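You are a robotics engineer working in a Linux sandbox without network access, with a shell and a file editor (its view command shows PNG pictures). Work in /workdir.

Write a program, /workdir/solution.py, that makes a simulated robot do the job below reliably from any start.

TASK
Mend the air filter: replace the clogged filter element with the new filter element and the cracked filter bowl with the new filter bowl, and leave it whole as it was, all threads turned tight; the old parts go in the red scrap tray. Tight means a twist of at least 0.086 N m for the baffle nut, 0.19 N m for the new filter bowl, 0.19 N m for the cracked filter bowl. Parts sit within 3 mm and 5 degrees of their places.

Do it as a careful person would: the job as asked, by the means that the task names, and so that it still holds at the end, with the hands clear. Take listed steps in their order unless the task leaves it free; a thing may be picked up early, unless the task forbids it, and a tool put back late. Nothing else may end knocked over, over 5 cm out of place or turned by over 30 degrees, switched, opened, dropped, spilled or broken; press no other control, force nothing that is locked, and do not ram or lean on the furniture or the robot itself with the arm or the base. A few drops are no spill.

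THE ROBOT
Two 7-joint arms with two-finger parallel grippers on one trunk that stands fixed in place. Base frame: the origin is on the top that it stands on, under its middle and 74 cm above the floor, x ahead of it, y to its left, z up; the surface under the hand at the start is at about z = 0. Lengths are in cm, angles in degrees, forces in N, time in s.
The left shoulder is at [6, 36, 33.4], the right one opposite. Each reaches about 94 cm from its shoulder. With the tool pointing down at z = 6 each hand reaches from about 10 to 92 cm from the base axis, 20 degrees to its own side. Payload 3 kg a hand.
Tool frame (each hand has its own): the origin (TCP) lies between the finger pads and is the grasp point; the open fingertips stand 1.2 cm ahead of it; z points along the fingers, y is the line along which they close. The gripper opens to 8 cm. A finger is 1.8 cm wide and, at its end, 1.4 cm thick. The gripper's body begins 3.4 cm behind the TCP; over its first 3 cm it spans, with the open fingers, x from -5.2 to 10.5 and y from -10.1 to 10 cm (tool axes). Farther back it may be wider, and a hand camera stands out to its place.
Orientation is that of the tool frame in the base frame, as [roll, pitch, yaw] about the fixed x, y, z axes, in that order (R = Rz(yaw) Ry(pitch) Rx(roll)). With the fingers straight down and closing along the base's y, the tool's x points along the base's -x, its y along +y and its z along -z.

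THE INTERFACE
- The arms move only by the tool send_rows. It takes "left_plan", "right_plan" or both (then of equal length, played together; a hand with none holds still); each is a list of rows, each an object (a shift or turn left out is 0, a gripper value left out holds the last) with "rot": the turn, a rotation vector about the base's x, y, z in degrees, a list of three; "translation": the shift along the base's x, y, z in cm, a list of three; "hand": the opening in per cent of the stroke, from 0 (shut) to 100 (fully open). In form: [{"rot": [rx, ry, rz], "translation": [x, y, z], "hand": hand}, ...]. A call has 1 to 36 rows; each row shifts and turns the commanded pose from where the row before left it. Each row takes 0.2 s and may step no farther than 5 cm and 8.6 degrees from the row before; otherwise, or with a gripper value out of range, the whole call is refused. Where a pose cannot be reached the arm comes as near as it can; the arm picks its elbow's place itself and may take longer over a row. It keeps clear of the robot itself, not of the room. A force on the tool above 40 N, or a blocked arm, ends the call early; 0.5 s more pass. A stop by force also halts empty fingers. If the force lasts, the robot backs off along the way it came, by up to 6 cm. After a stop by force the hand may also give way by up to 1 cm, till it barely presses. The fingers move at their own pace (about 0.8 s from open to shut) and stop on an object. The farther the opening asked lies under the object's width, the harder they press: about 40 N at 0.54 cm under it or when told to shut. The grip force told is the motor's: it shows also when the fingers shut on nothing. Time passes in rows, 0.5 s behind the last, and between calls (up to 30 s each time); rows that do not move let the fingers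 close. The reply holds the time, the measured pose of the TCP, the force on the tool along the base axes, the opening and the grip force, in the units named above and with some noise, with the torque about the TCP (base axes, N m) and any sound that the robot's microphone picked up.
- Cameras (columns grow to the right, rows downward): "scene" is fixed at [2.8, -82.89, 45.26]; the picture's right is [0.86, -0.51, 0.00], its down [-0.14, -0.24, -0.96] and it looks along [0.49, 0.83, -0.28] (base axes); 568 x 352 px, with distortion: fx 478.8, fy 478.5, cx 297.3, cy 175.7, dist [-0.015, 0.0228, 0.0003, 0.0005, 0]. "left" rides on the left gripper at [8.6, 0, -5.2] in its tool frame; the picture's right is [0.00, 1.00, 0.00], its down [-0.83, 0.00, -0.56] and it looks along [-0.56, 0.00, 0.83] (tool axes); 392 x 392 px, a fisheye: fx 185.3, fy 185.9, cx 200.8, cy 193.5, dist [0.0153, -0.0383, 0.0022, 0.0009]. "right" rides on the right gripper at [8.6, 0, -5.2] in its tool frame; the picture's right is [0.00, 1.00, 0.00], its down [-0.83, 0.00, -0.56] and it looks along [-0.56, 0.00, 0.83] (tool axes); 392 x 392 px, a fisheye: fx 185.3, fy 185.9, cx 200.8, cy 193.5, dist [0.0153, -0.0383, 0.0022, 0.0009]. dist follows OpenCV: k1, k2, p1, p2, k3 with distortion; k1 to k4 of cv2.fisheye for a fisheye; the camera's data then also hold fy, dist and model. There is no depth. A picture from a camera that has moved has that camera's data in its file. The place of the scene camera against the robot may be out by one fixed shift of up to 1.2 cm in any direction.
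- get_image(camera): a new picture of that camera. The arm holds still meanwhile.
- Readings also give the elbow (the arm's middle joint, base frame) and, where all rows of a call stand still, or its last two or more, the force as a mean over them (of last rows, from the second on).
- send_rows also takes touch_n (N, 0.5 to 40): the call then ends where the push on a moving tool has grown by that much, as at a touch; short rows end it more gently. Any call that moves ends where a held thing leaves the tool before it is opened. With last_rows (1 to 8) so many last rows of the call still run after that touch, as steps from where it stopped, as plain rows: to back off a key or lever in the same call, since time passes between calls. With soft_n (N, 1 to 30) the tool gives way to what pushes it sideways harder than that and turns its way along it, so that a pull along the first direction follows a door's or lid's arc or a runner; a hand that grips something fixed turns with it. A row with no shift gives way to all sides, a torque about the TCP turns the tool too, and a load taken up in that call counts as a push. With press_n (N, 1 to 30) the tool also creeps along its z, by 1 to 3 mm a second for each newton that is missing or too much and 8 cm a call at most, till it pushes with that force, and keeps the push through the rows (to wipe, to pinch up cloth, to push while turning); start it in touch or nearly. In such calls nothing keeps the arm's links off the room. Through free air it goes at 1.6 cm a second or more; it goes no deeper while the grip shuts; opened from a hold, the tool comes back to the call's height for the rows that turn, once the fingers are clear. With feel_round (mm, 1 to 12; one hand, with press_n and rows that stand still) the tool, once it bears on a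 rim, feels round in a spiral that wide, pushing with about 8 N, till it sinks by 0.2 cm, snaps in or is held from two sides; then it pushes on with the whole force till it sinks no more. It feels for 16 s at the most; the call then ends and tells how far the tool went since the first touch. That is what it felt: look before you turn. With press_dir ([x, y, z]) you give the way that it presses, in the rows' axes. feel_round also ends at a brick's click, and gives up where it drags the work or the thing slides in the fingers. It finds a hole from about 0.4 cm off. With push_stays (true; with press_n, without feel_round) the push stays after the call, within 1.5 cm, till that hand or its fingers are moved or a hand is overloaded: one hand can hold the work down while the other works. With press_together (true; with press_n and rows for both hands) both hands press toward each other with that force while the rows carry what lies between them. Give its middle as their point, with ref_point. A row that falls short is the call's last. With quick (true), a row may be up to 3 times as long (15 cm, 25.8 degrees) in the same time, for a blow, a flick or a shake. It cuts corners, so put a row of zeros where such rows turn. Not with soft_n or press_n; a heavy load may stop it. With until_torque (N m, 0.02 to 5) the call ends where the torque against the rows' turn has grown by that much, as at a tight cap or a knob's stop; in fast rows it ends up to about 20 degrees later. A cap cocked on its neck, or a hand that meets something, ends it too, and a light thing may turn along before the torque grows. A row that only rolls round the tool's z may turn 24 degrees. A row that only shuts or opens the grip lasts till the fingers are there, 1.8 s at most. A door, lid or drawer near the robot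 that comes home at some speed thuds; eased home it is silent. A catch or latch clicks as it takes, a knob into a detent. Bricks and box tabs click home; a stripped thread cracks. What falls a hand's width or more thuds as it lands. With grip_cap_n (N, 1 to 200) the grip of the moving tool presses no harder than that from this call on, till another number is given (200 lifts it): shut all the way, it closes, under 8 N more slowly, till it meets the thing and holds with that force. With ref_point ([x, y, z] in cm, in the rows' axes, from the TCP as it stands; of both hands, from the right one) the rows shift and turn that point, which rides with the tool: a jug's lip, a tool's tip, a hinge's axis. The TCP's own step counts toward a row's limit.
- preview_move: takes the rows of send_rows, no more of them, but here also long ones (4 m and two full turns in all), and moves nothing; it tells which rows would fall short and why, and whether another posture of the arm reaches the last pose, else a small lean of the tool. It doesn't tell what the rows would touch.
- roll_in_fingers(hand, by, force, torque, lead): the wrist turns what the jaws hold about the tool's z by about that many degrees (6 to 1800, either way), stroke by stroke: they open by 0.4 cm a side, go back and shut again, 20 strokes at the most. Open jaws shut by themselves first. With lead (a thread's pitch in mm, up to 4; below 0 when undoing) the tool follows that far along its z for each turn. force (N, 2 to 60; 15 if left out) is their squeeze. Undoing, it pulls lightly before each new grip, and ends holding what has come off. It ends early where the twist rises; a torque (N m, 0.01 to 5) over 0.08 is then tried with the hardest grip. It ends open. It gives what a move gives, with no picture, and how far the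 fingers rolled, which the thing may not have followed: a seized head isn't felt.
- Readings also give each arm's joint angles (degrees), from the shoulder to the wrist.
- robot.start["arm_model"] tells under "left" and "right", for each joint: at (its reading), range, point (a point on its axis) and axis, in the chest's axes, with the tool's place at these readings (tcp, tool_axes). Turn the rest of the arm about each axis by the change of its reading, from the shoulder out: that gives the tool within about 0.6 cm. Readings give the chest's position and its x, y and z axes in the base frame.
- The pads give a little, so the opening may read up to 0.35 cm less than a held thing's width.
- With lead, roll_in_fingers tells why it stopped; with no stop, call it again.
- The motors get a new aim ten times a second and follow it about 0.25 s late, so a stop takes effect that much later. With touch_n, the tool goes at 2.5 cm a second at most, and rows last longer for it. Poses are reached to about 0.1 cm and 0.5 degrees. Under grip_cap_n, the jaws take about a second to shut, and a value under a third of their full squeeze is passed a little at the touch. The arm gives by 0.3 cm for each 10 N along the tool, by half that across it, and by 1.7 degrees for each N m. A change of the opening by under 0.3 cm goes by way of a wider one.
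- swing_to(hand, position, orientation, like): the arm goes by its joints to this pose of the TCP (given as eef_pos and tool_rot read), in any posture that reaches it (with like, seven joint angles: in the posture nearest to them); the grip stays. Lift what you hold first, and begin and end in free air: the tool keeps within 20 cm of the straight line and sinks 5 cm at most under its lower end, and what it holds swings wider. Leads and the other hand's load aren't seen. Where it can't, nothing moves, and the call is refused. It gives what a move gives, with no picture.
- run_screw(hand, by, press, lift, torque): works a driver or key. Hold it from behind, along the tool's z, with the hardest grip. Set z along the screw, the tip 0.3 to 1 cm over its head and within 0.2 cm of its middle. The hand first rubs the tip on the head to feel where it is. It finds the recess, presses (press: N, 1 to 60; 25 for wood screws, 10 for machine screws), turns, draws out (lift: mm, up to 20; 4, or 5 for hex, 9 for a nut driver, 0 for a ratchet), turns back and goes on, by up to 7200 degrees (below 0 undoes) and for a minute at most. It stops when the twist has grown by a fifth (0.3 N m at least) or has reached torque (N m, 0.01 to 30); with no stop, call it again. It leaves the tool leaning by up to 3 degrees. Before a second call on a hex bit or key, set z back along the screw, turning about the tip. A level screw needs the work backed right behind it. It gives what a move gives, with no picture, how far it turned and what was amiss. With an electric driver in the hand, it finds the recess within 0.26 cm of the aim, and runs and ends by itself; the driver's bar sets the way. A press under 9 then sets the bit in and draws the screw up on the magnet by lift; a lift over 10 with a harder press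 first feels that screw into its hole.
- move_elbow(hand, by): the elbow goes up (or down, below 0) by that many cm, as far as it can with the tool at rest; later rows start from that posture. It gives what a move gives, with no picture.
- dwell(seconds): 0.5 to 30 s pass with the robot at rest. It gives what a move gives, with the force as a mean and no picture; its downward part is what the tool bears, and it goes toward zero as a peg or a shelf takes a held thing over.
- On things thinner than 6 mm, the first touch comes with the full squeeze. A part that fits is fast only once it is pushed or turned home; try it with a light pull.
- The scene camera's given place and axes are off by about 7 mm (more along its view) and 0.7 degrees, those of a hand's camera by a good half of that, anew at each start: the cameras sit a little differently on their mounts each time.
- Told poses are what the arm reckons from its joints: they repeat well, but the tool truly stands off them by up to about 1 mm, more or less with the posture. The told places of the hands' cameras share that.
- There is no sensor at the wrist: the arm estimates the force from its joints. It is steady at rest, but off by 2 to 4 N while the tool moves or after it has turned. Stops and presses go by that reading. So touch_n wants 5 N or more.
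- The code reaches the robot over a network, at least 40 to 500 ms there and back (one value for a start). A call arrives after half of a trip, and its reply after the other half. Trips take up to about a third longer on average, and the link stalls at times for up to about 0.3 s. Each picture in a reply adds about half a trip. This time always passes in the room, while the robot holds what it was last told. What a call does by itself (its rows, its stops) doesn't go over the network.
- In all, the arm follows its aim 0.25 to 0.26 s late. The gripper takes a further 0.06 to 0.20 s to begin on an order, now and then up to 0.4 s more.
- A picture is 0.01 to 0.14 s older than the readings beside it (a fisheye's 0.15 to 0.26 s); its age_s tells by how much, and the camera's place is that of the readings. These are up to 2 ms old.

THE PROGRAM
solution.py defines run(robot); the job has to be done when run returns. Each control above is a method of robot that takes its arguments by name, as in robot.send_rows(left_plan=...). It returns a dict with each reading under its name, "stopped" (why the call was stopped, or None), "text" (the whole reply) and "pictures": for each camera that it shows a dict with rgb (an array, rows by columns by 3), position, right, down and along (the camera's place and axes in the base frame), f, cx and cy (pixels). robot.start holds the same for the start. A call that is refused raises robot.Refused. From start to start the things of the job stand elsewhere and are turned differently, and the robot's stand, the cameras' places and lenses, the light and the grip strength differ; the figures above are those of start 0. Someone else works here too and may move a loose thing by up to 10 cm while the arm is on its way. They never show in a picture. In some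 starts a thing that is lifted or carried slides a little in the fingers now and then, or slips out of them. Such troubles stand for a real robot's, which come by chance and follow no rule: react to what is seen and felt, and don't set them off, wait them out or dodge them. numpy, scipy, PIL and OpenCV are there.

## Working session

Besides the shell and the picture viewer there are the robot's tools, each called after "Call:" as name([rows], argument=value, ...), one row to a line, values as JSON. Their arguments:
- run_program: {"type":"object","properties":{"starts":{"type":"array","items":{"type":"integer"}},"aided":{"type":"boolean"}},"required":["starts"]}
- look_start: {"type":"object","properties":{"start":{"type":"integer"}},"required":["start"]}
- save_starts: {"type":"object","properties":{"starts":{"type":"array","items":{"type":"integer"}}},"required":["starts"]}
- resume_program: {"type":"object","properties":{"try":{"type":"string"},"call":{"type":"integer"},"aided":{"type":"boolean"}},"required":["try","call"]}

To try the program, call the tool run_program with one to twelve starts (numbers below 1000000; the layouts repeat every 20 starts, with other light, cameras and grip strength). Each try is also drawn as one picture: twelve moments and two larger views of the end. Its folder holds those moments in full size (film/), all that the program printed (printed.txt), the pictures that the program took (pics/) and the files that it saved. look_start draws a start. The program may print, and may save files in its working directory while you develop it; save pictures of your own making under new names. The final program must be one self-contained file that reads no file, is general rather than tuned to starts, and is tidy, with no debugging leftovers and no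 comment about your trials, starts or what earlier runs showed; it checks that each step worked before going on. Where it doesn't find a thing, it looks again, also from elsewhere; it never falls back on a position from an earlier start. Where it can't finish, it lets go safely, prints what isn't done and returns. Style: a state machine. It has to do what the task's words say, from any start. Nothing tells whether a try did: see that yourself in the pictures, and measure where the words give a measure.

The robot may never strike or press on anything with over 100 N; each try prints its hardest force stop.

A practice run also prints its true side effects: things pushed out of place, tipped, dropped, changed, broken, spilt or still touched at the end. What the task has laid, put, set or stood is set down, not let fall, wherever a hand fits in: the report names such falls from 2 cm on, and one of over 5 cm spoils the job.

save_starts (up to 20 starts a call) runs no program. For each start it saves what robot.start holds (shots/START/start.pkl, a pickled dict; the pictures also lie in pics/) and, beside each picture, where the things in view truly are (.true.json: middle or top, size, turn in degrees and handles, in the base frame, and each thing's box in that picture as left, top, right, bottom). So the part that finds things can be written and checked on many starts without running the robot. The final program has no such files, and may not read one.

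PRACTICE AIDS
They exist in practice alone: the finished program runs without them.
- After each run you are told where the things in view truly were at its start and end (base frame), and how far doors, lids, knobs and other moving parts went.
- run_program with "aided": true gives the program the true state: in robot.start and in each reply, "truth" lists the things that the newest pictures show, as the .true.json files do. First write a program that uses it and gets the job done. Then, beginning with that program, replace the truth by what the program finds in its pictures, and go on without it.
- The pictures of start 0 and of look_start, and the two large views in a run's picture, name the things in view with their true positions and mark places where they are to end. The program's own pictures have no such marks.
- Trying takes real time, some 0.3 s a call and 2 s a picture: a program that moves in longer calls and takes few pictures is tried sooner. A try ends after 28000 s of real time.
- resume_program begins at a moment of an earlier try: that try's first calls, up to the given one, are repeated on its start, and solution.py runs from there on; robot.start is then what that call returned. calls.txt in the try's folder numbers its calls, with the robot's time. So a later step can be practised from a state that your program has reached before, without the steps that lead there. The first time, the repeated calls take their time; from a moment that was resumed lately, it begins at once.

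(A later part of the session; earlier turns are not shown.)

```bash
            self.reading = self.robot.send_rows(**{f'{self.side}_plan': [row for row, _, _ in batch]}, **options)
            _, aim, frame = batch[-1]
            if self.reading['stopped'] or any('out of reach' in key for key in self.reading):
                straight_down = np.abs((aim - self.aim)[[0, 1, 3, 4]]).max() < 1e-6
                if straight_down and 'touch_n' in options and 'changed' in str(self.reading['stopped']):
                    self.aim = at_height(self.aim, self.position[2])
                else:
                    self.adopt_reading()
                return False
            self.aim, self.frame = aim, frame
        return True

    def open(self, opening):
        self.opening = opening
        self.move(fingers(opening))

    def shut(self, squeeze):
        """Shuts the fingers and gives the width of what they hold."""
        self.move(fingers(0), STILL, grip_cap_n=squeeze)
        return self.read('width')

    def lower(self, z, gently_from=0.8, touch=8.0):
        """Goes straight down, feeling its way. Tells whether it got there untouched."""
        for goal, stride in ((z + gently_from, 0.5), (z, 0.15)):
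            if self.aim[2] > goal + 0.02 and not self.move(at_height(self.aim, goal), stride=stride, touch_n=touch):
                return False
        return True
E
cat > e_job.py <<'E'


# ---------------------------------------------------------------------------- the job

HUB = np.array([28.0, 0.0])
HOVER = 7.0


class State(Enum):
    SURVEY = auto()
    FEEL_AXIS = auto()
    NEXT_PART = auto()
    UNSCREW = auto()
    SCRAP = auto()
    SET_ASIDE = auto()
    FETCH = auto()
    SEAT = auto()
    SCREW_ON = auto()
    SEARCH = auto()
    INSPECT = auto()
    GIVE_UP = auto()
    DONE = auto()


class Job:
    def __init__(self, robot):
        self.robot = robot
        self.room = room = Room()
        self.arms = {side: Arm(robot, side) for side in ('left', 'right')}
        self.arm = self.arms['right']
        self.eyes = Eyes(robot, room)
        self.held = None
        self.part = None
        self.stroke = None
        self.agenda = [(State.UNSCREW, room.old_bowl), (State.SCRAP, room.old_bowl),
                       (State.UNSCREW, room.nut), (State.SET_ASIDE, room.nut),
                       (State.SCRAP, room.old_element), (State.SEAT, room.new_element),
                       (State.SCREW_ON, room.nut), (State.SCREW_ON, room.new_bowl)]

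    # ------------------------------------------------------------------------ ways

    def clearance(self, poses, opening, but=None, load=None):
        return self.room.clearance(poses, opening, self.arm.shoulder, but, load)

    def ways(self, start, goal, opening, load):
        """Ways up, across and down that keep clear of things: the straight one, then one by the hub."""
        for by_hub in (False, True):
            for z in np.arange(max(start[2], goal[2]), 42.0, 2.0):
                across = [at_height(start, z), at_height(goal, z)]
                if by_hub:
                    across.insert(1, make_pose([*HUB, z], (start[3] + goal[3]) / 2))
                poses = np.vstack([between(a, b, int(np.abs((b - a) / [2, 2, 2, 10, 10]).max()) + 1)
                                   for a, b in zip(across, across[1:])])
                gaps = self.clearance(np.vstack([across[0], poses, goal]), opening, load=load)
                if gaps[:-1].min() > np.clip(min(gaps[0], gaps[-1]) - 0.1, 1.0, 2.0):
                    yield [pose for pose, last in zip(across + [goal], [start] + across)
                           if np.abs(pose - last).max() > 1e-6]
                    break

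    def way_to(self, goal, onward=(), opening=None):
        """A way to the goal that the arm can go, and go on from through the onward poses."""
        opening = self.arm.opening if opening is None else opening
        for way in self.ways(self.arm.aim, goal, opening, self.held):
            if not way + list(onward) or self.arm.reaches(way + list(onward)):
                return way
        return None

    def go(self, way):
        arrived = self.arm.move(*way) if way else True
        self.check_held()
        if not arrived:
            raise Trouble('the arm was stopped on its way')

    def travel(self, goal):
        way = self.way_to(goal)
        if way is None:
            raise Trouble('there is no way for the arm')
        self.go(way)

    def ranked(self, poses, opening, but=None, load=None, extra=0.0):
        """Those of the poses at which the hand fits in, the most comfortable first."""
        poses = np.array(poses)
        gaps = self.clearance(poses, opening, but, load)
        wrists = poses[:, :3] - WRIST_BEHIND * tool_frame(poses).as_matrix()[:, :, 2]
        reach = np.linalg.norm((wrists - self.arm.shoulder)[:, :2], axis=1)
        off_mast = np.linalg.norm(wrists[:, :2], axis=1)
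        cost = (np.abs(poses[:, 4]) / 8 + 2 * np.maximum(2.5 - gaps, 0) + np.maximum(31 - reach, 0)
                + np.maximum(14 - off_mast, 0) / 4 + np.abs(poses[:, 3] - self.arm.easy_yaw) / 90 + extra)
        return [poses[k] for k in np.argsort(cost) if gaps[k] > 0.4 and 26.5 < reach[k] < 82]

    def grasps(self, part, tilts=(0, -15, 15, -30, 30, -45)):
        point = part.foot + UP * part.shape.grip
        poses = [make_pose(point, yaw, tilt) for yaw in self.arm.yaws for tilt in tilts]
        return self.ranked(poses, part.shape.opening, but=part)

    def hover(self, pose, part):
        if part.place == Place.FILTER:
            return at_height(pose, max(part.shape.clear + part.shape.grip, pose[2] + 4))
        return raised(pose, HOVER)

    def tray_poses(self, part, tilt):
        shape = part.shape
        room_left = TRAY_INSIDE - shape.radius - 1.3
        spots = [room_left * [u, v] for u in (-1, -0.5, 0, 0.5, 1) for v in (-1, -0.5, 0, 0.5, 1)]
        if shape is BOWL:
            spots = [spot for spot in spots if abs(spot[0]) == room_left[0]]
        points = from_local([[*spot, TRAY_FLOOR + shape.grip] for spot in spots], self.room.tray)
        poses = np.array([make_pose(point, yaw, tilt) for point in points for yaw in self.arm.yaws])
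        extra = np.abs(poses[:, 3] - self.arm.aim[3]) / 200
        return self.ranked(poses, shape.width + 1.2, but=part, load=part, extra=extra)

    def free_poses(self, part, tilt):
        """Poses that set the part down on open table, where the hand can then turn about it."""
        shape, room = part.shape, self.room
        spots = np.array(list(product(np.arange(14.0, 52, 2), np.arange(-24.0, 30, 2), [0.0])))
        reach = np.linalg.norm((spots - self.arm.shoulder)[:, :2], axis=1)
        usable = (reach > 32) & (reach < 70) & (np.linalg.norm(spots, axis=1) > 18)
        usable &= room.gaps(spots, part) > 4.5
        usable &= (np.abs(to_local(spots, room.tray)[:, :2]) - TRAY_INSIDE).max(1) > 4.5
        spots = spots[usable]
        turns = self.arm.easy_yaw + np.arange(-90, 91, 30)
        poses = np.array([make_pose(spot + UP * shape.grip, yaw) for spot in spots for yaw in turns])
        gaps = self.clearance(poses, shape.opening, but=part).reshape(len(spots), -1)
        quarter = np.max([gaps[:, k:k + 4].min(1) for k in range(4)], 0)
        cost = (-np.minimum(quarter, 3) - 0.3 * np.clip(gaps.min(1), 0, 3)
                - 0.2 * np.minimum(room.gaps(spots, part), 9)
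                + np.linalg.norm(spots[:, :2] - room.filter, axis=1) / 15)
        for spot in spots[np.argsort(cost)[:8]]:
            poses = np.array([make_pose(spot + UP * shape.grip, yaw, tilt) for yaw in self.arm.yaws])
            extra = np.abs(poses[:, 3] - self.arm.aim[3]) / 200
            yield from self.ranked(poses, shape.opening, but=part, load=part, extra=extra)[:3]

    # ------------------------------------------------------------------------ handling

    def check_held(self):
        if self.held and abs(self.arm.read('width') - self.held.shape.width) > 0.45:
            raise Dropped

    def close_on(self, part):
        if abs(self.arm.shut(part.shape.squeeze) - part.shape.width) > 0.3:
            self.arm.open(part.shape.opening)
            return False
        return True

    def take(self, part):
        self.held, part.place = part, Place.HAND
        self.arm.opening = part.shape.width

    def let_go(self, place, opening):
        part, self.held = self.held, None
        part.place, part.foot, part.axis = place, self.arm.aim[:3] - UP * part.shape.grip, UP
        self.arm.open(opening)

    def approach(self, part, choose):
        """Brings the open fingers round the part, at the grasp that choose() gives with its way."""
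        arm = self.arm
        for _ in range(5):
            choice = choose()
            if choice is None:
                return False
            grasp, way = choice
            arm.opening = part.shape.opening
            self.go([fingers(arm.opening)] + way)
            if part.place != Place.FILTER:
                before = part.foot
                self.eyes.look_again(arm, part)
                if np.linalg.norm(part.foot - before) > 1.0:
                    continue
                grasp = grasp + [*(part.foot - before), 0, 0]
                self.go([at_height(grasp, arm.aim[2])])
            if arm.lower(grasp[2], gently_from=0.0):
                return True
            self.go([self.hover(grasp, part)])
        raise Trouble(f'the fingers do not get round the {part.name}')

    def first_reached(self, part, grasps, onward=lambda grasp: [()]):
        for grasp in grasps:
            hover = self.hover(grasp, part)
            for rest in onward(grasp):
                way = self.way_to(hover, [grasp, hover, *rest], part.shape.opening)
                if way is not None:
                    return grasp, way
        return None

    def pick(self, part, choose):
        if not self.approach(part, choose):
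            return False
        if not self.close_on(part):
            raise Trouble(f'the fingers missed the {part.name}')
        self.lift(part)
        return True

    def lift(self, part):
        hover = self.hover(self.arm.aim, part)
        self.take(part)
        self.eyes.note_held(self.arm, part)
        self.arm.move(raised(self.arm.aim, 1.0), stride=0.4)
        self.check_held()
        self.go([hover])

    def put(self, poses, place):
        """Sets the held part down at the first of the poses that the arm reaches."""
        arm, part = self.arm, self.held
        for _ in range(4):
            for count, pose in enumerate(poses()):
                way = self.way_to(raised(pose, 4.0), [pose]) if count < 30 else None
                if way is not None:
                    break
            else:
                return False
            self.go(way)
            if self.eyes.changed(arm, part):
                continue
            if not arm.lower(pose[2] - 0.05):
                self.check_held()
                if arm.aim[2] > pose[2] + 2.0:
                    self.go([raised(pose, 4.0)])
                    continue
            self.let_go(place, part.shape.width + 1.2 if place == Place.TRAY else part.shape.opening)
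            self.go([raised(arm.aim, HOVER)])
            self.eyes.look_again(arm, part)
            return True
        raise Trouble(f'the {part.name} cannot be set down')

    def centre(self, part):
        """Squeezes the standing part from two sides in turn, which puts it on the hand's axis; lifts it."""
        arm, turned = self.arm, []

        def choose():
            grasps = self.grasps(part, tilts=(0,))
            yaws = {grasp[3] for grasp in grasps}
            for grasp in grasps[:14]:
                turns = [turn for turn in (90, -90)
                         if all(grasp[3] + turn * k / 6 in yaws for k in range(7))]
                for turn in sorted(turns, key=lambda turn: abs(grasp[3] + turn - arm.easy_yaw)):
                    second = grasp + [0, 0, 0, turn, 0]
                    way = self.way_to(raised(grasp, HOVER), [grasp, second, raised(second, HOVER)], part.shape.opening)
                    if way is not None:
                        turned[:] = [turn]
                        return grasp, way
            return None

        if not self.approach(part, choose):
            return False
        if not self.close_on(part):
            raise Trouble(f'the fingers missed the {part.name}')
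        arm.move(fingers(part.shape.opening), arm.aim + [0, 0, 0, turned[0], 0])
        if not self.close_on(part):
            raise Trouble(f'the fingers missed the {part.name}')
        self.lift(part)
        return True

    def over_filter(self, shape, foot, yaw):
        return make_pose([*self.room.filter, foot + shape.grip], yaw)

    # ------------------------------------------------------------------------ states

    def survey(self):
        left, right = self.arms['left'], self.arms['right']
        left.move(at_height(left.aim, 48), make_pose([38, 40, 55], 0), make_pose([30, 42, 75], 0))
        right.move(at_height(right.aim, 38), make_pose([27, 0, 36], 0))
        self.eyes.survey(right)
        for point in ([32, 18, 34], [36, -14, 34]):
            right.move(make_pose(point, 0))
            self.eyes.survey(right)
        return State.FEEL_AXIS

    def feel_axis(self):
        arm, room, bowl = self.arm, self.room, self.room.old_bowl
        easy = arm.easy_yaw
        for span, shift in product((180, 135, 90), (0, 45, -45, 75, -75)):
            low, high = easy + shift - span / 2, easy + shift + span / 2
            sweep = [self.over_filter(ELEMENT, ELEMENT.seat + 1, yaw) for yaw in np.linspace(low, high, 13)]
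            if self.clearance(sweep, BOWL.opening, but=bowl).min() > 1.0:
                way = self.way_to(self.over_filter(BOWL, BOWL.clear, high), [sweep[-1], sweep[0]])
                if way is not None:
                    break
        else:
            raise Trouble('the hand cannot turn about the filter')
        self.stroke = low, high
        self.go(way)
        for yaw in (high, (low + high) / 2, low):
            self.go([self.over_filter(BOWL, BOWL.clear, yaw)])
            self.eyes.look_again(arm, bowl)
        self.go([self.over_filter(BOWL, BOWL.clear, low + 90)])
        if not arm.lower(BOWL.seat + BOWL.grip, gently_from=0.0):
            raise Trouble('the fingers do not get round the old bowl')
        for yaw in (low + 90, low, low + 90, low):
            arm.move(fingers(6.0), self.over_filter(BOWL, BOWL.seat, arm.aim[3]), self.over_filter(BOWL, BOWL.seat, yaw))
            if not self.close_on(bowl):
                raise Trouble('the fingers missed the old bowl')
            closing = heading(yaw + 90)[:2]
            room.filter = room.filter + closing * (closing @ (arm.position[:2] - room.filter))
        arm.open(6.0)
        return State.NEXT_PART

    def next_part(self):
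        if not self.agenda:
            return State.INSPECT
        state, self.part = self.agenda[0]
        return state

    def step_done(self):
        self.agenda.pop(0)
        return State.NEXT_PART

    def unscrew(self):
        arm, part, shape = self.arm, self.part, self.part.shape
        low, high = self.stroke
        lead, slack = shape.pitch * (high - low) / 360, shape.width + 1.2
        start = self.over_filter(shape, shape.seat, low)
        if np.abs(arm.aim - start)[:3].max() > 0.5:
            part.foot = self.room.seat(shape)
            self.go([fingers(slack)])
            arm.opening = slack
            self.travel(self.hover(start, part))
            self.eyes.look_again(arm, part)
            if not arm.lower(start[2]):
                raise Trouble(f'the fingers do not get round the {part.name}')
        for count in range(int(1.6 * shape.thread / lead) + 1):
            foot = shape.seat + min(count * lead, shape.thread)
            end = self.over_filter(shape, foot + lead, high)
            back = [self.over_filter(shape, foot, arm.aim[3]), fingers(slack)] if count else []
            arm.move(*back, self.over_filter(shape, foot, low), fingers(0), end, raised(end, 0.25), STILL, STILL,
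                     grip_cap_n=shape.squeeze if count else 35)
            if abs(arm.read('width') - shape.width) > 0.3:
                raise Trouble(f'the fingers missed the {part.name}')
            if arm.position[2] - end[2] > 0.17 and count > 0:
                part.foot = arm.position - UP * shape.grip
                return self.step_done()
        raise Trouble(f'the {part.name} does not come off')

    def scrap(self):
        arm, part = self.arm, self.part
        self.eyes.find_tray(arm)
        if part.place == Place.FILTER and abs(arm.read('width') - part.shape.width) < 0.3:
            hover = self.hover(arm.aim, part)
            if any(arm.reaches([hover, at_height(pose, hover[2]), pose]) for pose in self.tray_poses(part, 0)[:6]):
                self.lift(part)
            else:
                arm.open(part.shape.opening)
                part.foot = self.room.seat(part.shape) + UP * part.shape.thread
                self.go([hover])
        elif part.place == Place.FILTER:
            part.foot = self.room.seat(part.shape)
        if not self.held:
            targets = {}

            def onward(grasp):
                if grasp[4] not in targets:
                    targets[grasp[4]] = self.tray_poses(part, grasp[4])[:6]
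                return [[at_height(pose, 22), pose] for pose in targets[grasp[4]]]

            def choose():
                grasps = self.grasps(part)
                tilts = list(dict.fromkeys(grasp[4] for grasp in grasps))
                return self.first_reached(part, [[g for g in grasps if g[4] == tilt][k] for k in range(1) for tilt in tilts], onward)

            if not self.pick(part, choose):
                raise Trouble(f'the {part.name} cannot be brought to the tray')
        if not self.put(lambda: self.tray_poses(part, arm.aim[4]), Place.TRAY):
            raise Trouble(f'the {part.name} cannot be brought to the tray')
        return self.step_done()

    def set_aside(self):
        part = self.part
        self.lift(part)
        if not self.put(lambda: self.free_poses(part, 0), Place.TABLE):
            raise Trouble(f'there is no room for the {part.name}')
        return self.step_done()

    def fetch(self):
        part = self.part
        if not self.centre(part):
            if not self.pick(part, lambda: self.first_reached(part, self.grasps(part)[:60])):
                raise Trouble(f'the {part.name} is out of reach')
            if not self.put(lambda: self.free_poses(part, self.arm.aim[4]), Place.TABLE):
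                raise Trouble(f'there is no room for the {part.name}')
            return State.FETCH
        return State.NEXT_PART

    def seat(self):
        arm, part, shape = self.arm, self.part, self.part.shape
        if not self.held:
            return State.FETCH
        self.travel(self.over_filter(shape, shape.clear, np.clip(arm.aim[3], *self.stroke)))
        self.eyes.note_held(arm, part)
        arm.lower(shape.seat + shape.grip - 0.05, gently_from=1.2)
        self.check_held()
        self.eyes.note_held(arm, part)
        self.let_go(Place.FILTER, shape.opening)
        self.go([self.hover(arm.aim, part)])
        self.eyes.look_again(arm, part)
        return self.step_done()

    def screw_on(self):
        arm, part, shape = self.arm, self.part, self.part.shape
        if not self.held:
            return State.FETCH
        low, high = self.stroke
        lead, slack = shape.pitch * (high - low) / 360, shape.width + 1.2
        self.travel(self.over_filter(shape, shape.clear, high))
        self.eyes.note_held(arm, part)
        arm.lower(shape.seat + shape.thread + shape.grip - 0.15, gently_from=1.0)
        self.check_held()
        self.eyes.note_held(arm, part)
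        self.held, part.place = None, Place.FILTER
        for count in range(int(shape.thread / lead) + 5):
            foot = shape.seat + max(shape.thread - count * lead, 0)
            press = 0.12 if count < 2 else 0.0
            end = self.over_filter(shape, max(foot - lead - press, shape.seat), low)
            back = [self.over_filter(shape, foot, low), self.over_filter(shape, foot, high), fingers(0)] if count else []
            arm.move(*back, self.over_filter(shape, foot - press, high), end, grip_cap_n=shape.squeeze)
            if count < 3:
                arm.move(self.over_filter(shape, foot - lead + 0.25, low), STILL, STILL)
                arm.move(self.over_filter(shape, foot - lead, low))
            else:
                arm.move(STILL)
            arm.open(slack)
            if count >= 3:
                arm.move(STILL)
        self.go([self.hover(arm.aim, part)])
        self.eyes.look_again(arm, part)
        return self.step_done()

    def search(self):
        part, self.held = self.held, None
        self.arm.open(part.shape.opening)
        self.go([raised(self.arm.aim, 5)])
        self.eyes.search(self.arm, part)
        return State.GIVE_UP

    def inspect(self):
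        self.travel(make_pose([27, 0, 36], 0))
        self.eyes.survey(self.arm)
        return State.DONE

    def give_up(self):
        print('Not done:', self.agenda)
        return State.DONE

    def run(self):
        state = State.SURVEY
        while state != State.DONE:
            try:
                state = getattr(self, state.name.lower())()
            except Dropped:
                state = State.SEARCH
            except Trouble as trouble:
                print('Trouble:', trouble)
                state = State.GIVE_UP


def run(robot):
    Job(robot).run()
E
cat > b_truth.py <<'E'


class Eyes:
    """stand-in: uses the truth"""
    def __init__(self, robot, room):
        self.robot, self.room = robot, room
    def snap(self, arm, tag, part=None):
        self.robot.tag = tag + (' ' + part.name if part else '')
        r = self.robot.get_image(camera=arm.side)
        return {t['name']: t for t in r['truth']}
    def update(self, T, arm):
        room, moved = self.room, False
        for p in room.parts:
            t = T.get(p.name) or (T.get('old filter element') if p is room.old_element else None)
            if t and p.place in (Place.TABLE, Place.TRAY, Place.UNKNOWN):
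                foot = np.array([*t['centre'][:2], t['foot_top_z'][0]])
                if p.foot is not None and np.linalg.norm(foot - p.foot) > 0.5:
                    print('### MOVED', p.name, p.foot, foot); moved = True
                p.foot = foot
                if p.place == Place.UNKNOWN: p.place = Place.TABLE
        if room.filter is None and room.old_bowl.name in T:
            room.filter = np.array(T[room.old_bowl.name]['centre'][:2]) + [0.1, -0.1]
        t = T.get('red scrap tray')
        if t:
            tray = np.array([*t.get('top', t.get('centre'))[:2], t['yaw']])
            if room.tray is not None and np.abs(tray - room.tray).max() > 0.8:
                print('### MOVED tray', room.tray, tray); moved = True
            room.tray = tray
        t = T.get('leaflet')
        if t:
            yaw = t['yaw'] + 90
            room.leaflet = np.array([*(np.array(t['centre']) - heading(yaw) * 9.65)[:2], yaw])
        return moved
    def survey(self, arm): self.update(self.snap(arm, 'survey'), arm)
    def look_again(self, arm, part): self.update(self.snap(arm, 'look', part), arm)
    def note_held(self, arm, part): self.snap(arm, 'held', part)
    def changed(self, arm, part): return self.update(self.snap(arm, 'put', part), arm)
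    def find_tray(self, arm): pass
    def search(self, arm, part): self.snap(arm, 'search', part)
E
cat > z_dev.py <<'E'


# ---- development wrapper
import pickle as _pickle, time as _time
class _Log:
    def __init__(s, robot):
        s.r = robot; s.start = robot.start; s.Refused = robot.Refused; s.n = 0; s.k = 0; s.tag = ''; s.last = robot.start; s.prev = 0; s.fail = 0; s.side = 'right'
    def __getattr__(s, name):
        def f(**k):
            r = getattr(s.r, name)(**k); s.n += 1
            if name == 'preview_move':
                s.prev += 1
                if 'every row is in reach' not in r:
                    s.fail += 1; s.why = r['text'][-170:].replace('\n', ' ')
                return r
            if s.prev:
                if s.fail: print(f'      previews {s.prev} failed {s.fail}: {s.why}')
                s.prev = s.fail = 0
            if name == 'get_image':
                h = k['camera']; s.k += 1
                _pickle.dump(dict(pictures=r['pictures'], truth=r.get('truth'), tag=s.tag, reading={a: b for a, b in s.last.items() if a not in ('pictures', 'text', 'arm_model')}), open(f'p{s.k:03d}.pkl', 'wb'))
                print(f'{s.n:4d} PIC p{s.k:03d} {s.tag}', s.truth(r, s.tag))
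                return r
            s.last = r
            h = k.get('hand') or ('left' if 'left_plan' in k else 'right' if 'right_plan' in k else s.side); s.side = h
            plan = k.get(h + '_plan', [])
            opts = {a: b for a, b in k.items() if 'plan' not in a}
            extra = {a: b for a, b in r.items() if not a.startswith(('left_', 'right_', 'chest', 'pic', 'text', 'truth', 'time', 'stopped', 'left j', 'right j', 'stops so'))}
            e = r[h + '_tool_rot']
            print(f"{s.n:4d} {r['time']:6.1f} {h[0]} n{len(plan)}", r[h + '_eef_pos'], 'yaw %.0f' % ((e[2] % 360) - 180), 'F', r[h + '_force'], 'Tz', r[h + '_wrist_torque'][2], 'w', r[h + '_width'], r[h + '_finger_force'], opts or '', ('STOP ' + r['stopped']) if r['stopped'] else '', extra or '')
            return r
        return f
    def truth(s, r, tag):
        out = ''
        for t in r.get('truth') or []:
            if t['name'] in tag:
                out += f" {t['centre']} yaw {t['yaw']} tilt {t['tilt']} z {t['foot_top_z']}"
                if tag.startswith(('held', 'put')):
                    out += ' INHAND %s' % np.round(np.array(t['centre']) - s.last[s.side + '_eef_pos'], 2)
        return out
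def _trace(name):
    f = getattr(Job, name)
    def g(self, *a, **k):
        print('==', name, self.part.name if self.part else '', 'cpu %.0f' % _time.process_time())
        return f(self, *a, **k)
    setattr(Job, name, g)
for _s in State:
    if _s not in (State.DONE, State.NEXT_PART): _trace(_s.name.lower())
def run(robot):
    np.set_printoptions(precision=2, suppress=True)
    Job(_Log(robot)).run()
E
cd ..; cat src/a_head.py src/b_truth.py src/c_room.py src/d_arm.py src/e_job.py src/z_dev.py > solution.py; python3 - <<'E'
import sys; sys.path.insert(0,'/workdir'); sys.path.insert(0,'/workdir/tmp')
import solution as S, numpy as np, base
for y,t in ((0,0),(40,-30),(200,20)):
    print((S.tool_frame([0,0,0,y,t])*base.down(y,t).inv()).magnitude())
    a=S.tool_frame([0,0,0,y,t]).as_matrix(); print(np.degrees(np.arctan2(-a[0,1],a[1,1])),np.degrees(np.arctan2(-a[2,0],-a[2,2])))
E
grep -ho "'name': '[^']*'" runs/*/printed.txt | sort | uniq -c; grep -h STOP runs/*/printed.txt | cut -c1-200 | sort | uniq | head; grep -ho "stopped in[^{]*" runs/*/printed.txt | sed 's/[0-9.]\+/N/g' | sort | uniq -c
```

```text
1.2246467991473532e-16
-0.0 7.016709298534876e-15
2.3876248941963676e-16
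39.99999999999999 -30.00000000000001
1.7061250115419506e-16
-160.00000000000003 20.000000000000007
     83 'name': 'baffle nut'
      6 'name': 'clogged filter element'
     11 'name': 'cracked filter bowl'
      3 'name': 'leaflet'
     30 'name': 'new filter bowl'
     16 'name': 'new filter element'
      5 'name': 'red scrap tray'
STOP stopped in row 8 (left hand): the force on the tool changed by as much as was asked; the commanded pose now lies on the row's line, as far along as the tool got
      1 stopped in row N (left hand): the force on the tool changed by as much as was asked; the commanded pose now lies on the row's line, as far along as the tool got
     27 stopped in row N (left hand): the force on the tool changed by as much as was asked; the commanded pose now lies on the row's line, as far along as the tool got 
      2 stopped in row N (left hand): the force on the tool passed its limit at N N (the readings are from after the stop); the commanded pose is now the measured one 
```

Call:
run_program(starts=[1], aided=true)

```text
start 1: the program ran to its end; ended at 99 s after 35 calls; force stops 0; side effects: fr cracked is still touched; picture: runs/014_start1/film.png
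truly, at the start (base frame, cm): new filter element middle [27.2, 5.0, 1.6], turned 61.0 degrees; new filter bowl middle [36.5, 12.4, 4.3], turned -98.0 degrees; cracked filter bowl middle [27.0, 21.0, 13.3], turned -90.0 degrees; red scrap tray top [27.0, -10.0, 0.4], turned -90.0 degrees; leaflet middle [54.0, 30.8, 13.3], turned -80.0 degrees; red scrap tray middle [27.0, -10.0, 1.3], turned -90.0 degrees
truly, at the end (base frame, cm): new filter element middle [27.2, 5.0, 1.6], turned 61.0 degrees; new filter bowl middle [36.5, 12.4, 4.3], turned -98.0 degrees; cracked filter bowl middle [27.1, 20.8, 14.1], turned 95.0 degrees; red scrap tray top [27.0, -10.0, 0.4], turned -90.0 degrees; leaflet middle [54.0, 30.8, 13.3], turned -80.0 degrees; red scrap tray middle [27.0, -10.0, 1.3], turned -90.0 degrees
.04, 20.84, 15.48] yaw 180 F [0.3, -1.0, -1.8] Tz -0.17 w 4.41 20.6 {'grip_cap_n': 22}  
  34   92.8 r n22 [27.09, 20.87, 15.51] yaw -180 F [-1.2, 0.2, -1.6] Tz -0.16 w 4.41 20.5 {'grip_cap_n': 22}  
  35   99.1 r n22 [27.07, 20.84, 15.5] yaw 180 F [0.1, 0.2, -2.6] Tz -0.16 w 4.41 21.2 {'grip_cap_n': 22}  
Trouble: the cracked filter bowl does not come off
== give_up cracked filter bowl cpu 1
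Not done: [(<State.UNSCREW: 4>, Part(name='cracked filter bowl', shape=Shape(radius=2.2, height=8.6, width=4.4, grip=5.75, opening=7.0, squeeze=22, seat=9.0, clear=16.4, pitch=0.2, thread=0.55, tight=0.19), place=<Place.FILTER: 1>, foot=None, axis=array([0., 0., 1.]))), (<State.SCRAP: 5>, Part(name='cracked filter bowl', shape=Shape(radius=2.2, height=8.6, width=4.4, grip=5.75, opening=7.0, squeeze=22, seat=9.0, clear=16.4, pitch=0.2, thread=0.55, tight=0.19), place=<Place.FILTER: 1>, foot=None, axis=array([0., 0., 1.]))), (<State.UNSCREW: 4>, Part(name='baffle nut', shape=Shape(radius=1.65, height=1.6, width=2.15, grip=1.7, opening=4.6, squeeze=22, seat=13.6, clear=15.8, pitch=0.1, thread=0.62, tight=0.086), place=<Place.FILTER: 1>, foot=None, axis=array([0., 0., 1.]))), (<State.SET_ASIDE: 6>, Part(name='baffle nut', shape=Shape(radius=1.65, height=1.6, width=2.15, grip=1.7, opening=4.6, squeeze=22, seat=13.6, clear=15.8, pitch=0.1, thread=0.62, tight=0.086), place=<Place.FILTER: 1>, foot=None, axis=array([0., 0., 1.]))), (<State.SCRAP: 5>, Part(name='clogged filter element', shape=Shape(radius=1.3, height=3.2, width=2.6, grip=2.4, opening=5.2, squeeze=15, seat=10.4, clear=15.7, pitch=0.0, thread=0.0, tight=0.0), place=<Place.FILTER: 1>, foot=None, axis=array([0., 0., 1.]))), (<State.SEAT: 8>, Part(name='new filter element', shape=Shape(radius=1.3, height=3.2, width=2.6, grip=2.4, opening=5.2, squeeze=15, seat=10.4, clear=15.7, pitch=0.0, thread=0.0, tight=0.0), place=<Place.TABLE: 2>, foot=array([27.2,  5. ,  0. ]), axis=array([0., 0., 1.]))), (<State.SCREW_ON: 9>, Part(name='baffle nut', shape=Shape(radius=1.65, height=1.6, width=2.15, grip=1.7, opening=4.6, squeeze=22, seat=13.6, clear=15.8, pitch=0.1, thread=0.62, tight=0.086), place=<Place.FILTER: 1>, foot=None, axis=array([0.,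 0., 1.]))), (<State.SCREW_ON: 9>, Part(name='new filter bowl', shape=Shape(radius=2.2, height=8.6, width=4.4, grip=5.75, opening=7.0, squeeze=22, seat=9.0, clear=16.4, pitch=0.2, thread=0.55, tight=0.19), place=<Place.TABLE: 2>, foot=array([36.5, 12.4,  0. ]), axis=array([0., 0., 1.])))]
```

```bash
cd /workdir; head -48 runs/014_start1/printed.txt | cut -c1-170
```

```text
== survey  cpu 0
   1    3.6 l n14 [30.0, 41.94, 74.94] yaw 0 F [-0.9, -0.8, -1.8] Tz -0.03 w 8.0 0.0   
   2    6.3 r n10 [27.01, -0.02, 35.97] yaw -0 F [-0.3, 0.0, -1.1] Tz 0.24 w 8.0 0.0   
   3 PIC p001 survey 
   4    8.3 r n5 [32.06, 17.99, 33.88] yaw -0 F [-0.6, -0.1, -1.8] Tz 0.14 w 8.0 0.1   
   5 PIC p002 survey 
   6   11.2 r n9 [35.94, -14.02, 33.94] yaw 0 F [0.6, -0.6, 0.4] Tz 0.14 w 8.0 0.1   
   7 PIC p003 survey 
== feel_axis  cpu 1
   9   17.8 r n27 [27.13, 20.84, 22.07] yaw 180 F [-3.5, -2.5, -2.2] Tz -0.24 w 8.0 0.1   
  10   18.7 r n1 [27.15, 20.81, 22.11] yaw 180 F [-3.2, -2.5, -2.0] Tz -0.24 w 8.0 0.1   
  11 PIC p004 look cracked filter bowl  [27.0, 21.0, 13.3] yaw -90.0 tilt 0 z [9.0, 17.6]
  12   20.5 r n4 [27.13, 20.78, 22.15] yaw 90 F [-2.7, -2.4, -2.0] Tz -0.22 w 8.0 0.1   
  13 PIC p005 look cracked filter bowl  [27.0, 21.0, 13.3] yaw -90.0 tilt 0 z [9.0, 17.6]
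  14   22.3 r n4 [27.13, 20.79, 22.13] yaw -0 F [-1.1, 0.0, -0.4] Tz 0.14 w 8.0 0.0   
  15 PIC p006 look cracked filter bowl  [27.0, 21.0, 13.3] yaw -90.0 tilt 0 z [9.0, 17.6]
  16   24.1 r n4 [27.14, 20.76, 22.11] yaw 90 F [-1.4, -3.5, 0.3] Tz -0.27 w 8.0 0.0   
  17   27.8 r n15 [27.11, 20.82, 14.81] yaw 90 F [-0.2, 0.3, 0.8] Tz 0.1 w 8.0 0.0 {'touch_n': 8.0}  
  18   29.3 r n3 [27.11, 20.82, 14.81] yaw 90 F [-0.5, -0.1, 0.7] Tz 0.11 w 6.0 0.0   
  19   31.2 r n2 [27.03, 20.81, 14.8] yaw 90 F [-3.2, 0.0, 0.7] Tz 0.08 w 4.41 21.4 {'grip_cap_n': 22}  
  20   33.3 r n6 [27.07, 20.81, 14.77] yaw -0 F [2.2, 1.4, 1.1] Tz 0.38 w 6.0 0.1   
  21   35.2 r n2 [27.09, 21.0, 14.81] yaw -0 F [3.3, 9.0, 0.8] Tz 0.34 w 4.41 22.2 {'grip_cap_n': 22}  
  22   37.7 r n6 [27.08, 20.82, 14.77] yaw 90 F [-0.3, 2.2, -1.2] Tz 0.09 w 6.0 0.0   
  23   39.6 r n2 [27.05, 20.85, 14.79] yaw 90 F [-0.7, 1.8, -0.7] Tz 0.03 w 4.41 21.8 {'grip_cap_n': 22}  
  24   41.7 r n6 [27.11, 20.86, 14.76] yaw -0 F [1.5, 5.2, -1.1] Tz 0.45 w 6.0 0.1   
  25   43.6 r n2 [27.12, 20.99, 14.81] yaw -0 F [2.5, 9.4, -0.7] Tz 0.42 w 4.41 22.0 {'grip_cap_n': 22}  
  26   45.2 r n1 [27.12, 21.0, 14.8] yaw -0 F [1.0, 4.3, -0.7] Tz 0.35 w 6.0 0.0   
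== unscrew cracked filter bowl cpu 1
  27   48.7 r n13 [26.99, 21.0, 14.9] yaw 180 F [-1.0, 4.0, -5.8] Tz -0.1 w 4.41 36.8 {'grip_cap_n': 35}  
  28   55.0 r n22 [26.95, 20.99, 14.97] yaw 180 F [-0.5, 7.4, -5.9] Tz -0.05 w 4.41 20.2 {'grip_cap_n': 22}  
  29   61.3 r n22 [26.99, 21.0, 15.06] yaw -180 F [-1.9, 5.2, -5.1] Tz -0.13 w 4.41 21.9 {'grip_cap_n': 22}  
  30   67.6 r n22 [26.94, 20.99, 15.13] yaw -180 F [-2.7, 6.1, -8.5] Tz -0.02 w 4.41 20.4 {'grip_cap_n': 22}  
  31   73.9 r n22 [27.04, 20.94, 15.38] yaw 180 F [-1.8, 0.0, -1.9] Tz -0.12 w 4.41 20.9 {'grip_cap_n': 22}  
  32   80.2 r n22 [27.06, 20.8, 15.49] yaw -180 F [-0.8, 0.2, -2.3] Tz -0.15 w 4.41 20.0 {'grip_cap_n': 22}  
  33   86.5 r n22 [27.04, 20.84, 15.48] yaw 180 F [0.3, -1.0, -1.8] Tz -0.17 w 4.41 20.6 {'grip_cap_n': 22}  
  34   92.8 r n22 [27.09, 20.87, 15.51] yaw -180 F [-1.2, 0.2, -1.6] Tz -0.16 w 4.41 20.5 {'grip_cap_n': 22}  
  35   99.1 r n22 [27.07, 20.84, 15.5] yaw 180 F [0.1, 0.2, -2.6] Tz -0.16 w 4.41 21.2 {'grip_cap_n': 22}  
Trouble: the cracked filter bowl does not come off
== give_up cracked filter bowl cpu 1
Not done: [(<State.UNSCREW: 4>, Part(name='cracked filter bowl', shape=Shape(radius=2.2, height=8.6, width=4.4, grip=5.75, opening=7.0, squeeze=22, seat=9.0, clear=16.4, 
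```

```bash
cd /workdir; cat tmp/base.py > solution.py; cat >> solution.py <<'E'
def run(robot):
    def s(rows,tag):
        r=robot.send_rows(right_plan=rows); print(tag,r['right_eef_pos'],r['right_force'],r['right_tool_rot'])
    s([{}],'0'); s([{}]*10,'wait'); 
    for ax in range(3):
        for sg in (1,-1,-1,1):
            for k in range(5):
                t=[0,0,0]; t[ax]=0.05*sg
                s([{'translation':t}],f'ax{ax} {sg}')
    for k in range(3):
        s([{'translation':[0,0,-1]}]*2,'down'); s([{}]*10,'wait'); s([{'translation':[0,0,1]}]*2,'up'); s([{}]*10,'wait')
    for t in ([3,0,0],[0,3,0],[-3,0,0],[0,-3,0]):
        s([{'translation':t},{},{'translation':[-x for x in t]}],f'from {t}'); s([{}]*5,'wait'); s([{'translation':[0,0,-1]}]*2,'down'); s([{'translation':[0,0,1]}]*2,'up')
E
```

```text
(no output)
```

Call:
resume_program(try="014_start1", call=16, aided=true)

```text
start 1: the program ran to its end; ended at 125 s after 90 calls; force stops 0; side effects: none; picture: runs/015_start1/film.png
truly, at the start (base frame, cm): new filter element middle [27.2, 5.0, 1.6], turned 61.0 degrees; new filter bowl middle [36.5, 12.4, 4.3], turned -98.0 degrees; cracked filter bowl middle [27.0, 21.0, 13.3], turned -90.0 degrees; red scrap tray top [27.0, -10.0, 0.4], turned -90.0 degrees; leaflet middle [54.0, 30.8, 13.3], turned -80.0 degrees; red scrap tray middle [27.0, -10.0, 1.3], turned -90.0 degrees
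truly, at the end (base frame, cm): new filter element middle [27.2, 5.0, 1.6], turned 61.0 degrees; new filter bowl middle [36.5, 12.4, 4.3], turned -98.0 degrees; cracked filter bowl middle [27.0, 21.0, 13.3], turned -90.0 degrees; red scrap tray top [27.0, -10.0, 0.4], turned -90.0 degrees; leaflet middle [54.0, 30.8, 13.3], turned -80.0 degrees; red scrap tray middle [27.0, -10.0, 1.3], turned -90.0 degrees
, -1.9] [179.9, 0.0, -90.1]
ax2 -1 [27.17, 20.79, 22.04] [-2.5, -2.8, -1.3] [179.9, 0.0, -90.1]
ax2 -1 [27.17, 20.79, 22.05] [-2.6, -2.9, -1.2] [179.9, 0.0, -90.1]
ax2 -1 [27.16, 20.78, 21.9] [-2.7, -2.9, -1.2] [179.9, 0.0, -90.1]
ax2 -1 [27.16, 20.78, 21.92] [-2.7, -3.1, -1.2] [179.9, 0.0, -90.1]
ax2 1 [27.16, 20.78, 21.92] [-2.7, -3.0, -1.3] [179.9, 0.0, -90.1]
ax2 1 [27.16, 20.78, 21.92] [-2.6, -3.0, -1.4] [179.9, 0.0, -90.1]
ax2 1 [27.16, 20.78, 22.03] [-2.9, -2.2, -1.2] [179.9, 0.0, -90.1]
ax2 1 [27.16, 20.78, 22.01] [-2.9, -2.4, -1.1] [179.9, 0.0, -90.1]
ax2 1 [27.16, 20.79, 22.14] [-2.8, -2.3, -1.4] [179.9, 0.0, -90.1]
down [27.12, 20.78, 20.1] [-1.2, -1.9, -1.7] [179.9, 0.0, -90.1]
wait [27.13, 20.78, 20.12] [-1.6, -1.9, -1.5] [179.9, 0.0, -90.1]
up [27.11, 20.77, 22.16] [-1.4, -2.2, -0.5] [179.9, 0.0, -90.1]
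wait [27.1, 20.78, 22.16] [-1.5, -2.0, -0.8] [179.9, 0.0, -90.1]
down [27.1, 20.78, 20.1] [-2.3, -2.2, -1.9] [179.9, 0.0, -90.1]
wait [27.1, 20.79, 20.12] [-2.4, -1.8, -1.8] [179.9, 0.0, -90.1]
up [27.09, 20.75, 22.15] [-2.9, -2.0, -0.7] [179.9, 0.1, -90.1]
wait [27.08, 20.75, 22.12] [-2.5, -1.4, -0.6] [179.9, 0.0, -90.1]
down [27.11, 20.78, 20.16] [-1.2, -2.4, -0.5] [179.9, 0.0, -90.1]
wait [27.12, 20.77, 20.14] [-1.0, -2.5, -1.0] [179.9, 0.0, -90.1]
up [27.12, 20.71, 22.16] [-2.5, -2.0, -1.8] [179.9, 0.1, -90.1]
wait [27.11, 20.71, 22.13] [-2.4, -2.3, -2.1] [179.9, 0.0, -90.1]
from [3, 0, 0] [27.2, 20.8, 22.16] [-2.3, -3.6, -1.2] [-180.0, 0.1, -90.2]
wait [27.2, 20.81, 22.15] [-2.6, -3.6, -1.2] [179.9, 0.0, -90.1]
down [27.1, 20.76, 20.13] [-0.4, -3.5, 0.5] [179.9, 0.0, -90.1]
up [27.14, 20.79, 22.14] [-2.0, -3.5, -0.7] [179.9, 0.0, -90.1]
from [0, 3, 0] [27.07, 20.77, 22.13] [-2.3, -3.5, -1.3] [180.0, 0.2, -90.1]
wait [27.08, 20.78, 22.12] [-2.5, -3.2, -0.9] [179.9, 0.0, -90.1]
down [27.14, 20.75, 20.13] [-1.9, -1.7, -1.9] [179.9, 0.0, -90.1]
up [27.07, 20.78, 22.14] [-2.9, -1.9, -0.3] [179.9, 0.1, -90.2]
from [-3, 0, 0] [27.17, 20.76, 22.2] [-3.7, -2.3, -1.3] [179.8, 0.0, -90.1]
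wait [27.14, 20.76, 22.19] [-3.6, -1.7, -1.4] [179.9, 0.0, -90.1]
down [27.14, 20.79, 20.15] [-0.5, -2.4, -1.1] [179.9, 0.0, -90.1]
up [27.13, 20.76, 22.11] [-2.4, -2.6, 0.7] [179.9, 0.1, -90.1]
from [0, -3, 0] [27.17, 20.74, 22.15] [-2.8, -3.1, -1.1] [179.9, -0.1, -90.2]
wait [27.15, 20.73, 22.15] [-2.7, -2.8, -1.4] [179.9, 0.0, -90.1]
down [27.15, 20.77, 20.13] [-0.8, -2.3, -1.1] [179.9, 0.0, -90.1]
up [27.12, 20.76, 22.16] [-1.8, -2.0, -1.6] [179.9, 0.1, -90.1]
```

```bash
cd /workdir; cat runs/015_start1/printed.txt
```

```text
0 [27.14, 20.77, 22.14] [-1.7, -3.7, 0.4] [179.9, 0.0, -90.1]
wait [27.15, 20.77, 22.14] [-1.6, -4.0, 0.5] [179.9, 0.0, -90.1]
ax0 1 [27.15, 20.77, 22.14] [-1.8, -4.2, 0.6] [179.9, 0.0, -90.1]
ax0 1 [27.15, 20.77, 22.14] [-1.7, -4.2, 0.6] [179.9, 0.0, -90.1]
ax0 1 [27.28, 20.78, 22.13] [-1.8, -4.1, 0.7] [179.9, 0.0, -90.1]
ax0 1 [27.28, 20.79, 22.14] [-1.8, -3.7, 0.4] [179.9, 0.0, -90.1]
ax0 1 [27.36, 20.82, 22.11] [-1.9, -3.0, 0.6] [179.9, 0.0, -90.1]
ax0 -1 [27.31, 20.75, 22.12] [-1.7, -2.7, 0.8] [179.9, 0.0, -90.1]
ax0 -1 [27.32, 20.75, 22.1] [-1.6, -2.7, 0.8] [179.9, 0.0, -90.1]
ax0 -1 [27.31, 20.75, 22.11] [-1.6, -2.7, 0.7] [179.9, 0.0, -90.1]
ax0 -1 [27.13, 20.78, 22.09] [-1.2, -2.7, 0.5] [179.9, 0.0, -90.1]
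ax0 -1 [27.14, 20.77, 22.08] [-1.1, -2.6, 0.7] [179.9, 0.0, -90.1]
ax0 -1 [27.0, 20.8, 22.12] [-1.5, -2.3, 0.3] [179.9, 0.0, -90.1]
ax0 -1 [27.02, 20.8, 22.13] [-1.3, -2.5, 0.3] [179.9, 0.0, -90.1]
ax0 -1 [27.02, 20.8, 22.12] [-1.5, -2.5, 0.2] [179.9, 0.0, -90.1]
ax0 -1 [26.94, 20.74, 22.12] [-1.2, -2.4, 0.0] [179.9, 0.0, -90.1]
ax0 -1 [26.87, 20.8, 22.1] [-1.6, -2.3, -0.3] [179.9, 0.0, -90.1]
ax0 1 [26.88, 20.8, 22.11] [-1.5, -2.2, -0.5] [179.9, 0.0, -90.1]
ax0 1 [26.96, 20.72, 22.11] [-1.7, -2.0, -0.5] [179.9, 0.0, -90.1]
ax0 1 [27.05, 20.8, 22.1] [-1.8, -2.3, -0.4] [179.9, 0.0, -90.1]
ax0 1 [27.05, 20.81, 22.11] [-1.9, -2.2, -0.4] [179.9, 0.0, -90.1]
ax0 1 [27.17, 20.79, 22.1] [-0.9, -2.5, -0.1] [179.9, 0.0, -90.1]
ax1 1 [27.1, 20.86, 22.1] [-0.8, -3.2, -0.4] [179.9, 0.0, -90.1]
ax1 1 [27.11, 20.86, 22.1] [-0.9, -3.1, -0.4] [179.9, 0.0, -90.1]
ax1 1 [27.11, 20.86, 22.1] [-1.0, -3.1, -0.4] [179.9, 0.0, -90.1]
ax1 1 [27.13, 21.0, 22.09] [-0.9, -3.4, -0.4] [179.9, 0.0, -90.1]
ax1 1 [27.14, 21.0, 22.1] [-0.5, -3.5, -0.4] [179.9, 0.0, -90.1]
ax1 -1 [27.13, 21.0, 22.1] [-0.5, -3.7, -0.3] [179.9, 0.0, -90.1]
ax1 -1 [27.13, 21.0, 22.1] [-0.7, -3.7, -0.4] [179.9, 0.0, -90.1]
ax1 -1 [27.1, 20.87, 22.09] [-0.7, -3.1, -0.6] [179.9, 0.0, -90.1]
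ax1 -1 [27.09, 20.87, 22.07] [-0.7, -2.9, -0.6] [179.9, 0.0, -90.1]
ax1 -1 [27.09, 20.87, 22.08] [-0.6, -2.9, -0.6] [179.9, 0.0, -90.1]
ax1 -1 [27.1, 20.7, 22.12] [-1.9, -3.3, -0.9] [179.9, 0.0, -90.1]
ax1 -1 [27.09, 20.7, 22.1] [-2.1, -3.4, -0.8] [179.9, 0.0, -90.1]
ax1 -1 [27.17, 20.64, 22.08] [-2.1, -3.1, -1.0] [179.9, 0.0, -90.1]
ax1 -1 [27.09, 20.56, 22.08] [-2.2, -3.1, -1.1] [179.9, 0.0, -90.1]
ax1 -1 [27.09, 20.56, 22.08] [-2.2, -2.9, -1.3] [179.9, 0.0, -90.1]
ax1 1 [27.09, 20.56, 22.08] [-2.1, -2.7, -1.2] [179.9, 0.0, -90.1]
ax1 1 [27.09, 20.57, 22.08] [-2.0, -2.7, -1.2] [179.9, 0.0, -90.1]
ax1 1 [27.12, 20.72, 22.09] [-2.1, -2.7, -1.3] [179.9, 0.0, -90.1]
ax1 1 [27.13, 20.72, 22.1] [-2.1, -2.5, -1.2] [179.9, 0.0, -90.1]
ax1 1 [27.12, 20.72, 22.1] [-2.0, -2.4, -1.3] [179.9, 0.0, -90.1]
ax2 1 [27.15, 20.78, 22.13] [-2.6, -2.9, -1.5] [179.9, 0.0, -90.1]
ax2 1 [27.16, 20.81, 22.26] [-2.2, -2.1, -1.5] [179.9, 0.0, -90.1]
ax2 1 [27.16, 20.81, 22.25] [-2.2, -2.2, -1.2] [179.9, 0.0, -90.1]
ax2 1 [27.17, 20.79, 22.36] [-3.3, -2.6, -1.7] [179.9, 0.0, -90.1]
ax2 1 [27.17, 20.79, 22.35] [-3.2, -2.4, -1.7] [179.9, 0.0, -90.1]
ax2 -1 [27.17, 20.79, 22.36] [-3.1, -2.4, -1.7] [179.9, 0.0, -90.1]
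ax2 -1 [27.17, 20.8, 22.36] [-3.2, -2.5, -1.9] [179.9, 0.0, -90.1]
ax2 -1 [27.15, 20.79, 22.25] [-2.4, -2.5, -1.4] [179.9, 0.0, -90.1]
ax2 -1 [27.15, 20.79, 22.25] [-2.3, -2.4, -1.4] [179.9, 0.0, -90.1]
ax2 -1 [27.16, 20.76, 22.11] [-2.6, -2.5, -1.6] [179.9, 0.0, -90.1]
ax2 -1 [27.16, 20.76, 22.12] [-2.7, -2.9, -1.9] [179.9, 0.0, -90.1]
ax2 -1 [27.17, 20.79, 22.04] [-2.5, -2.8, -1.3] [179.9, 0.0, -90.1]
ax2 -1 [27.17, 20.79, 22.05] [-2.6, -2.9, -1.2] [179.9, 0.0, -90.1]
ax2 -1 [27.16, 20.78, 21.9] [-2.7, -2.9, -1.2] [179.9, 0.0, -90.1]
ax2 -1 [27.16, 20.78, 21.92] [-2.7, -3.1, -1.2] [179.9, 0.0, -90.1]
ax2 1 [27.16, 20.78, 21.92] [-2.7, -3.0, -1.3] [179.9, 0.0, -90.1]
ax2 1 [27.16, 20.78, 21.92] [-2.6, -3.0, -1.4] [179.9, 0.0, -90.1]
ax2 1 [27.16, 20.78, 22.03] [-2.9, -2.2, -1.2] [179.9, 0.0, -90.1]
ax2 1 [27.16, 20.78, 22.01] [-2.9, -2.4, -1.1] [179.9, 0.0, -90.1]
ax2 1 [27.16, 20.79, 22.14] [-2.8, -2.3, -1.4] [179.9, 0.0, -90.1]
down [27.12, 20.78, 20.1] [-1.2, -1.9, -1.7] [179.9, 0.0, -90.1]
wait [27.13, 20.78, 20.12] [-1.6, -1.9, -1.5] [179.9, 0.0, -90.1]
up [27.11, 20.77, 22.16] [-1.4, -2.2, -0.5] [179.9, 0.0, -90.1]
wait [27.1, 20.78, 22.16] [-1.5, -2.0, -0.8] [179.9, 0.0, -90.1]
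down [27.1, 20.78, 20.1] [-2.3, -2.2, -1.9] [179.9, 0.0, -90.1]
wait [27.1, 20.79, 20.12] [-2.4, -1.8, -1.8] [179.9, 0.0, -90.1]
up [27.09, 20.75, 22.15] [-2.9, -2.0, -0.7] [179.9, 0.1, -90.1]
wait [27.08, 20.75, 22.12] [-2.5, -1.4, -0.6] [179.9, 0.0, -90.1]
down [27.11, 20.78, 20.16] [-1.2, -2.4, -0.5] [179.9, 0.0, -90.1]
wait [27.12, 20.77, 20.14] [-1.0, -2.5, -1.0] [179.9, 0.0, -90.1]
up [27.12, 20.71, 22.16] [-2.5, -2.0, -1.8] [179.9, 0.1, -90.1]
wait [27.11, 20.71, 22.13] [-2.4, -2.3, -2.1] [179.9, 0.0, -90.1]
from [3, 0, 0] [27.2, 20.8, 22.16] [-2.3, -3.6, -1.2] [-180.0, 0.1, -90.2]
wait [27.2, 20.81, 22.15] [-2.6, -3.6, -1.2] [179.9, 0.0, -90.1]
down [27.1, 20.76, 20.13] [-0.4, -3.5, 0.5] [179.9, 0.0, -90.1]
up [27.14, 20.79, 22.14] [-2.0, -3.5, -0.7] [179.9, 0.0, -90.1]
from [0, 3, 0] [27.07, 20.77, 22.13] [-2.3, -3.5, -1.3] [180.0, 0.2, -90.1]
wait [27.08, 20.78, 22.12] [-2.5, -3.2, -0.9] [179.9, 0.0, -90.1]
down [27.14, 20.75, 20.13] [-1.9, -1.7, -1.9] [179.9, 0.0, -90.1]
up [27.07, 20.78, 22.14] [-2.9, -1.9, -0.3] [179.9, 0.1, -90.2]
from [-3, 0, 0] [27.17, 20.76, 22.2] [-3.7, -2.3, -1.3] [179.8, 0.0, -90.1]
wait [27.14, 20.76, 22.19] [-3.6, -1.7, -1.4] [179.9, 0.0, -90.1]
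down [27.14, 20.79, 20.15] [-0.5, -2.4, -1.1] [179.9, 0.0, -90.1]
up [27.13, 20.76, 22.11] [-2.4, -2.6, 0.7] [179.9, 0.1, -90.1]
from [0, -3, 0] [27.17, 20.74, 22.15] [-2.8, -3.1, -1.1] [179.9, -0.1, -90.2]
wait [27.15, 20.73, 22.15] [-2.7, -2.8, -1.4] [179.9, 0.0, -90.1]
down [27.15, 20.77, 20.13] [-0.8, -2.3, -1.1] [179.9, 0.0, -90.1]
up [27.12, 20.76, 22.16] [-1.8, -2.0, -1.6] [179.9, 0.1, -90.1]
```

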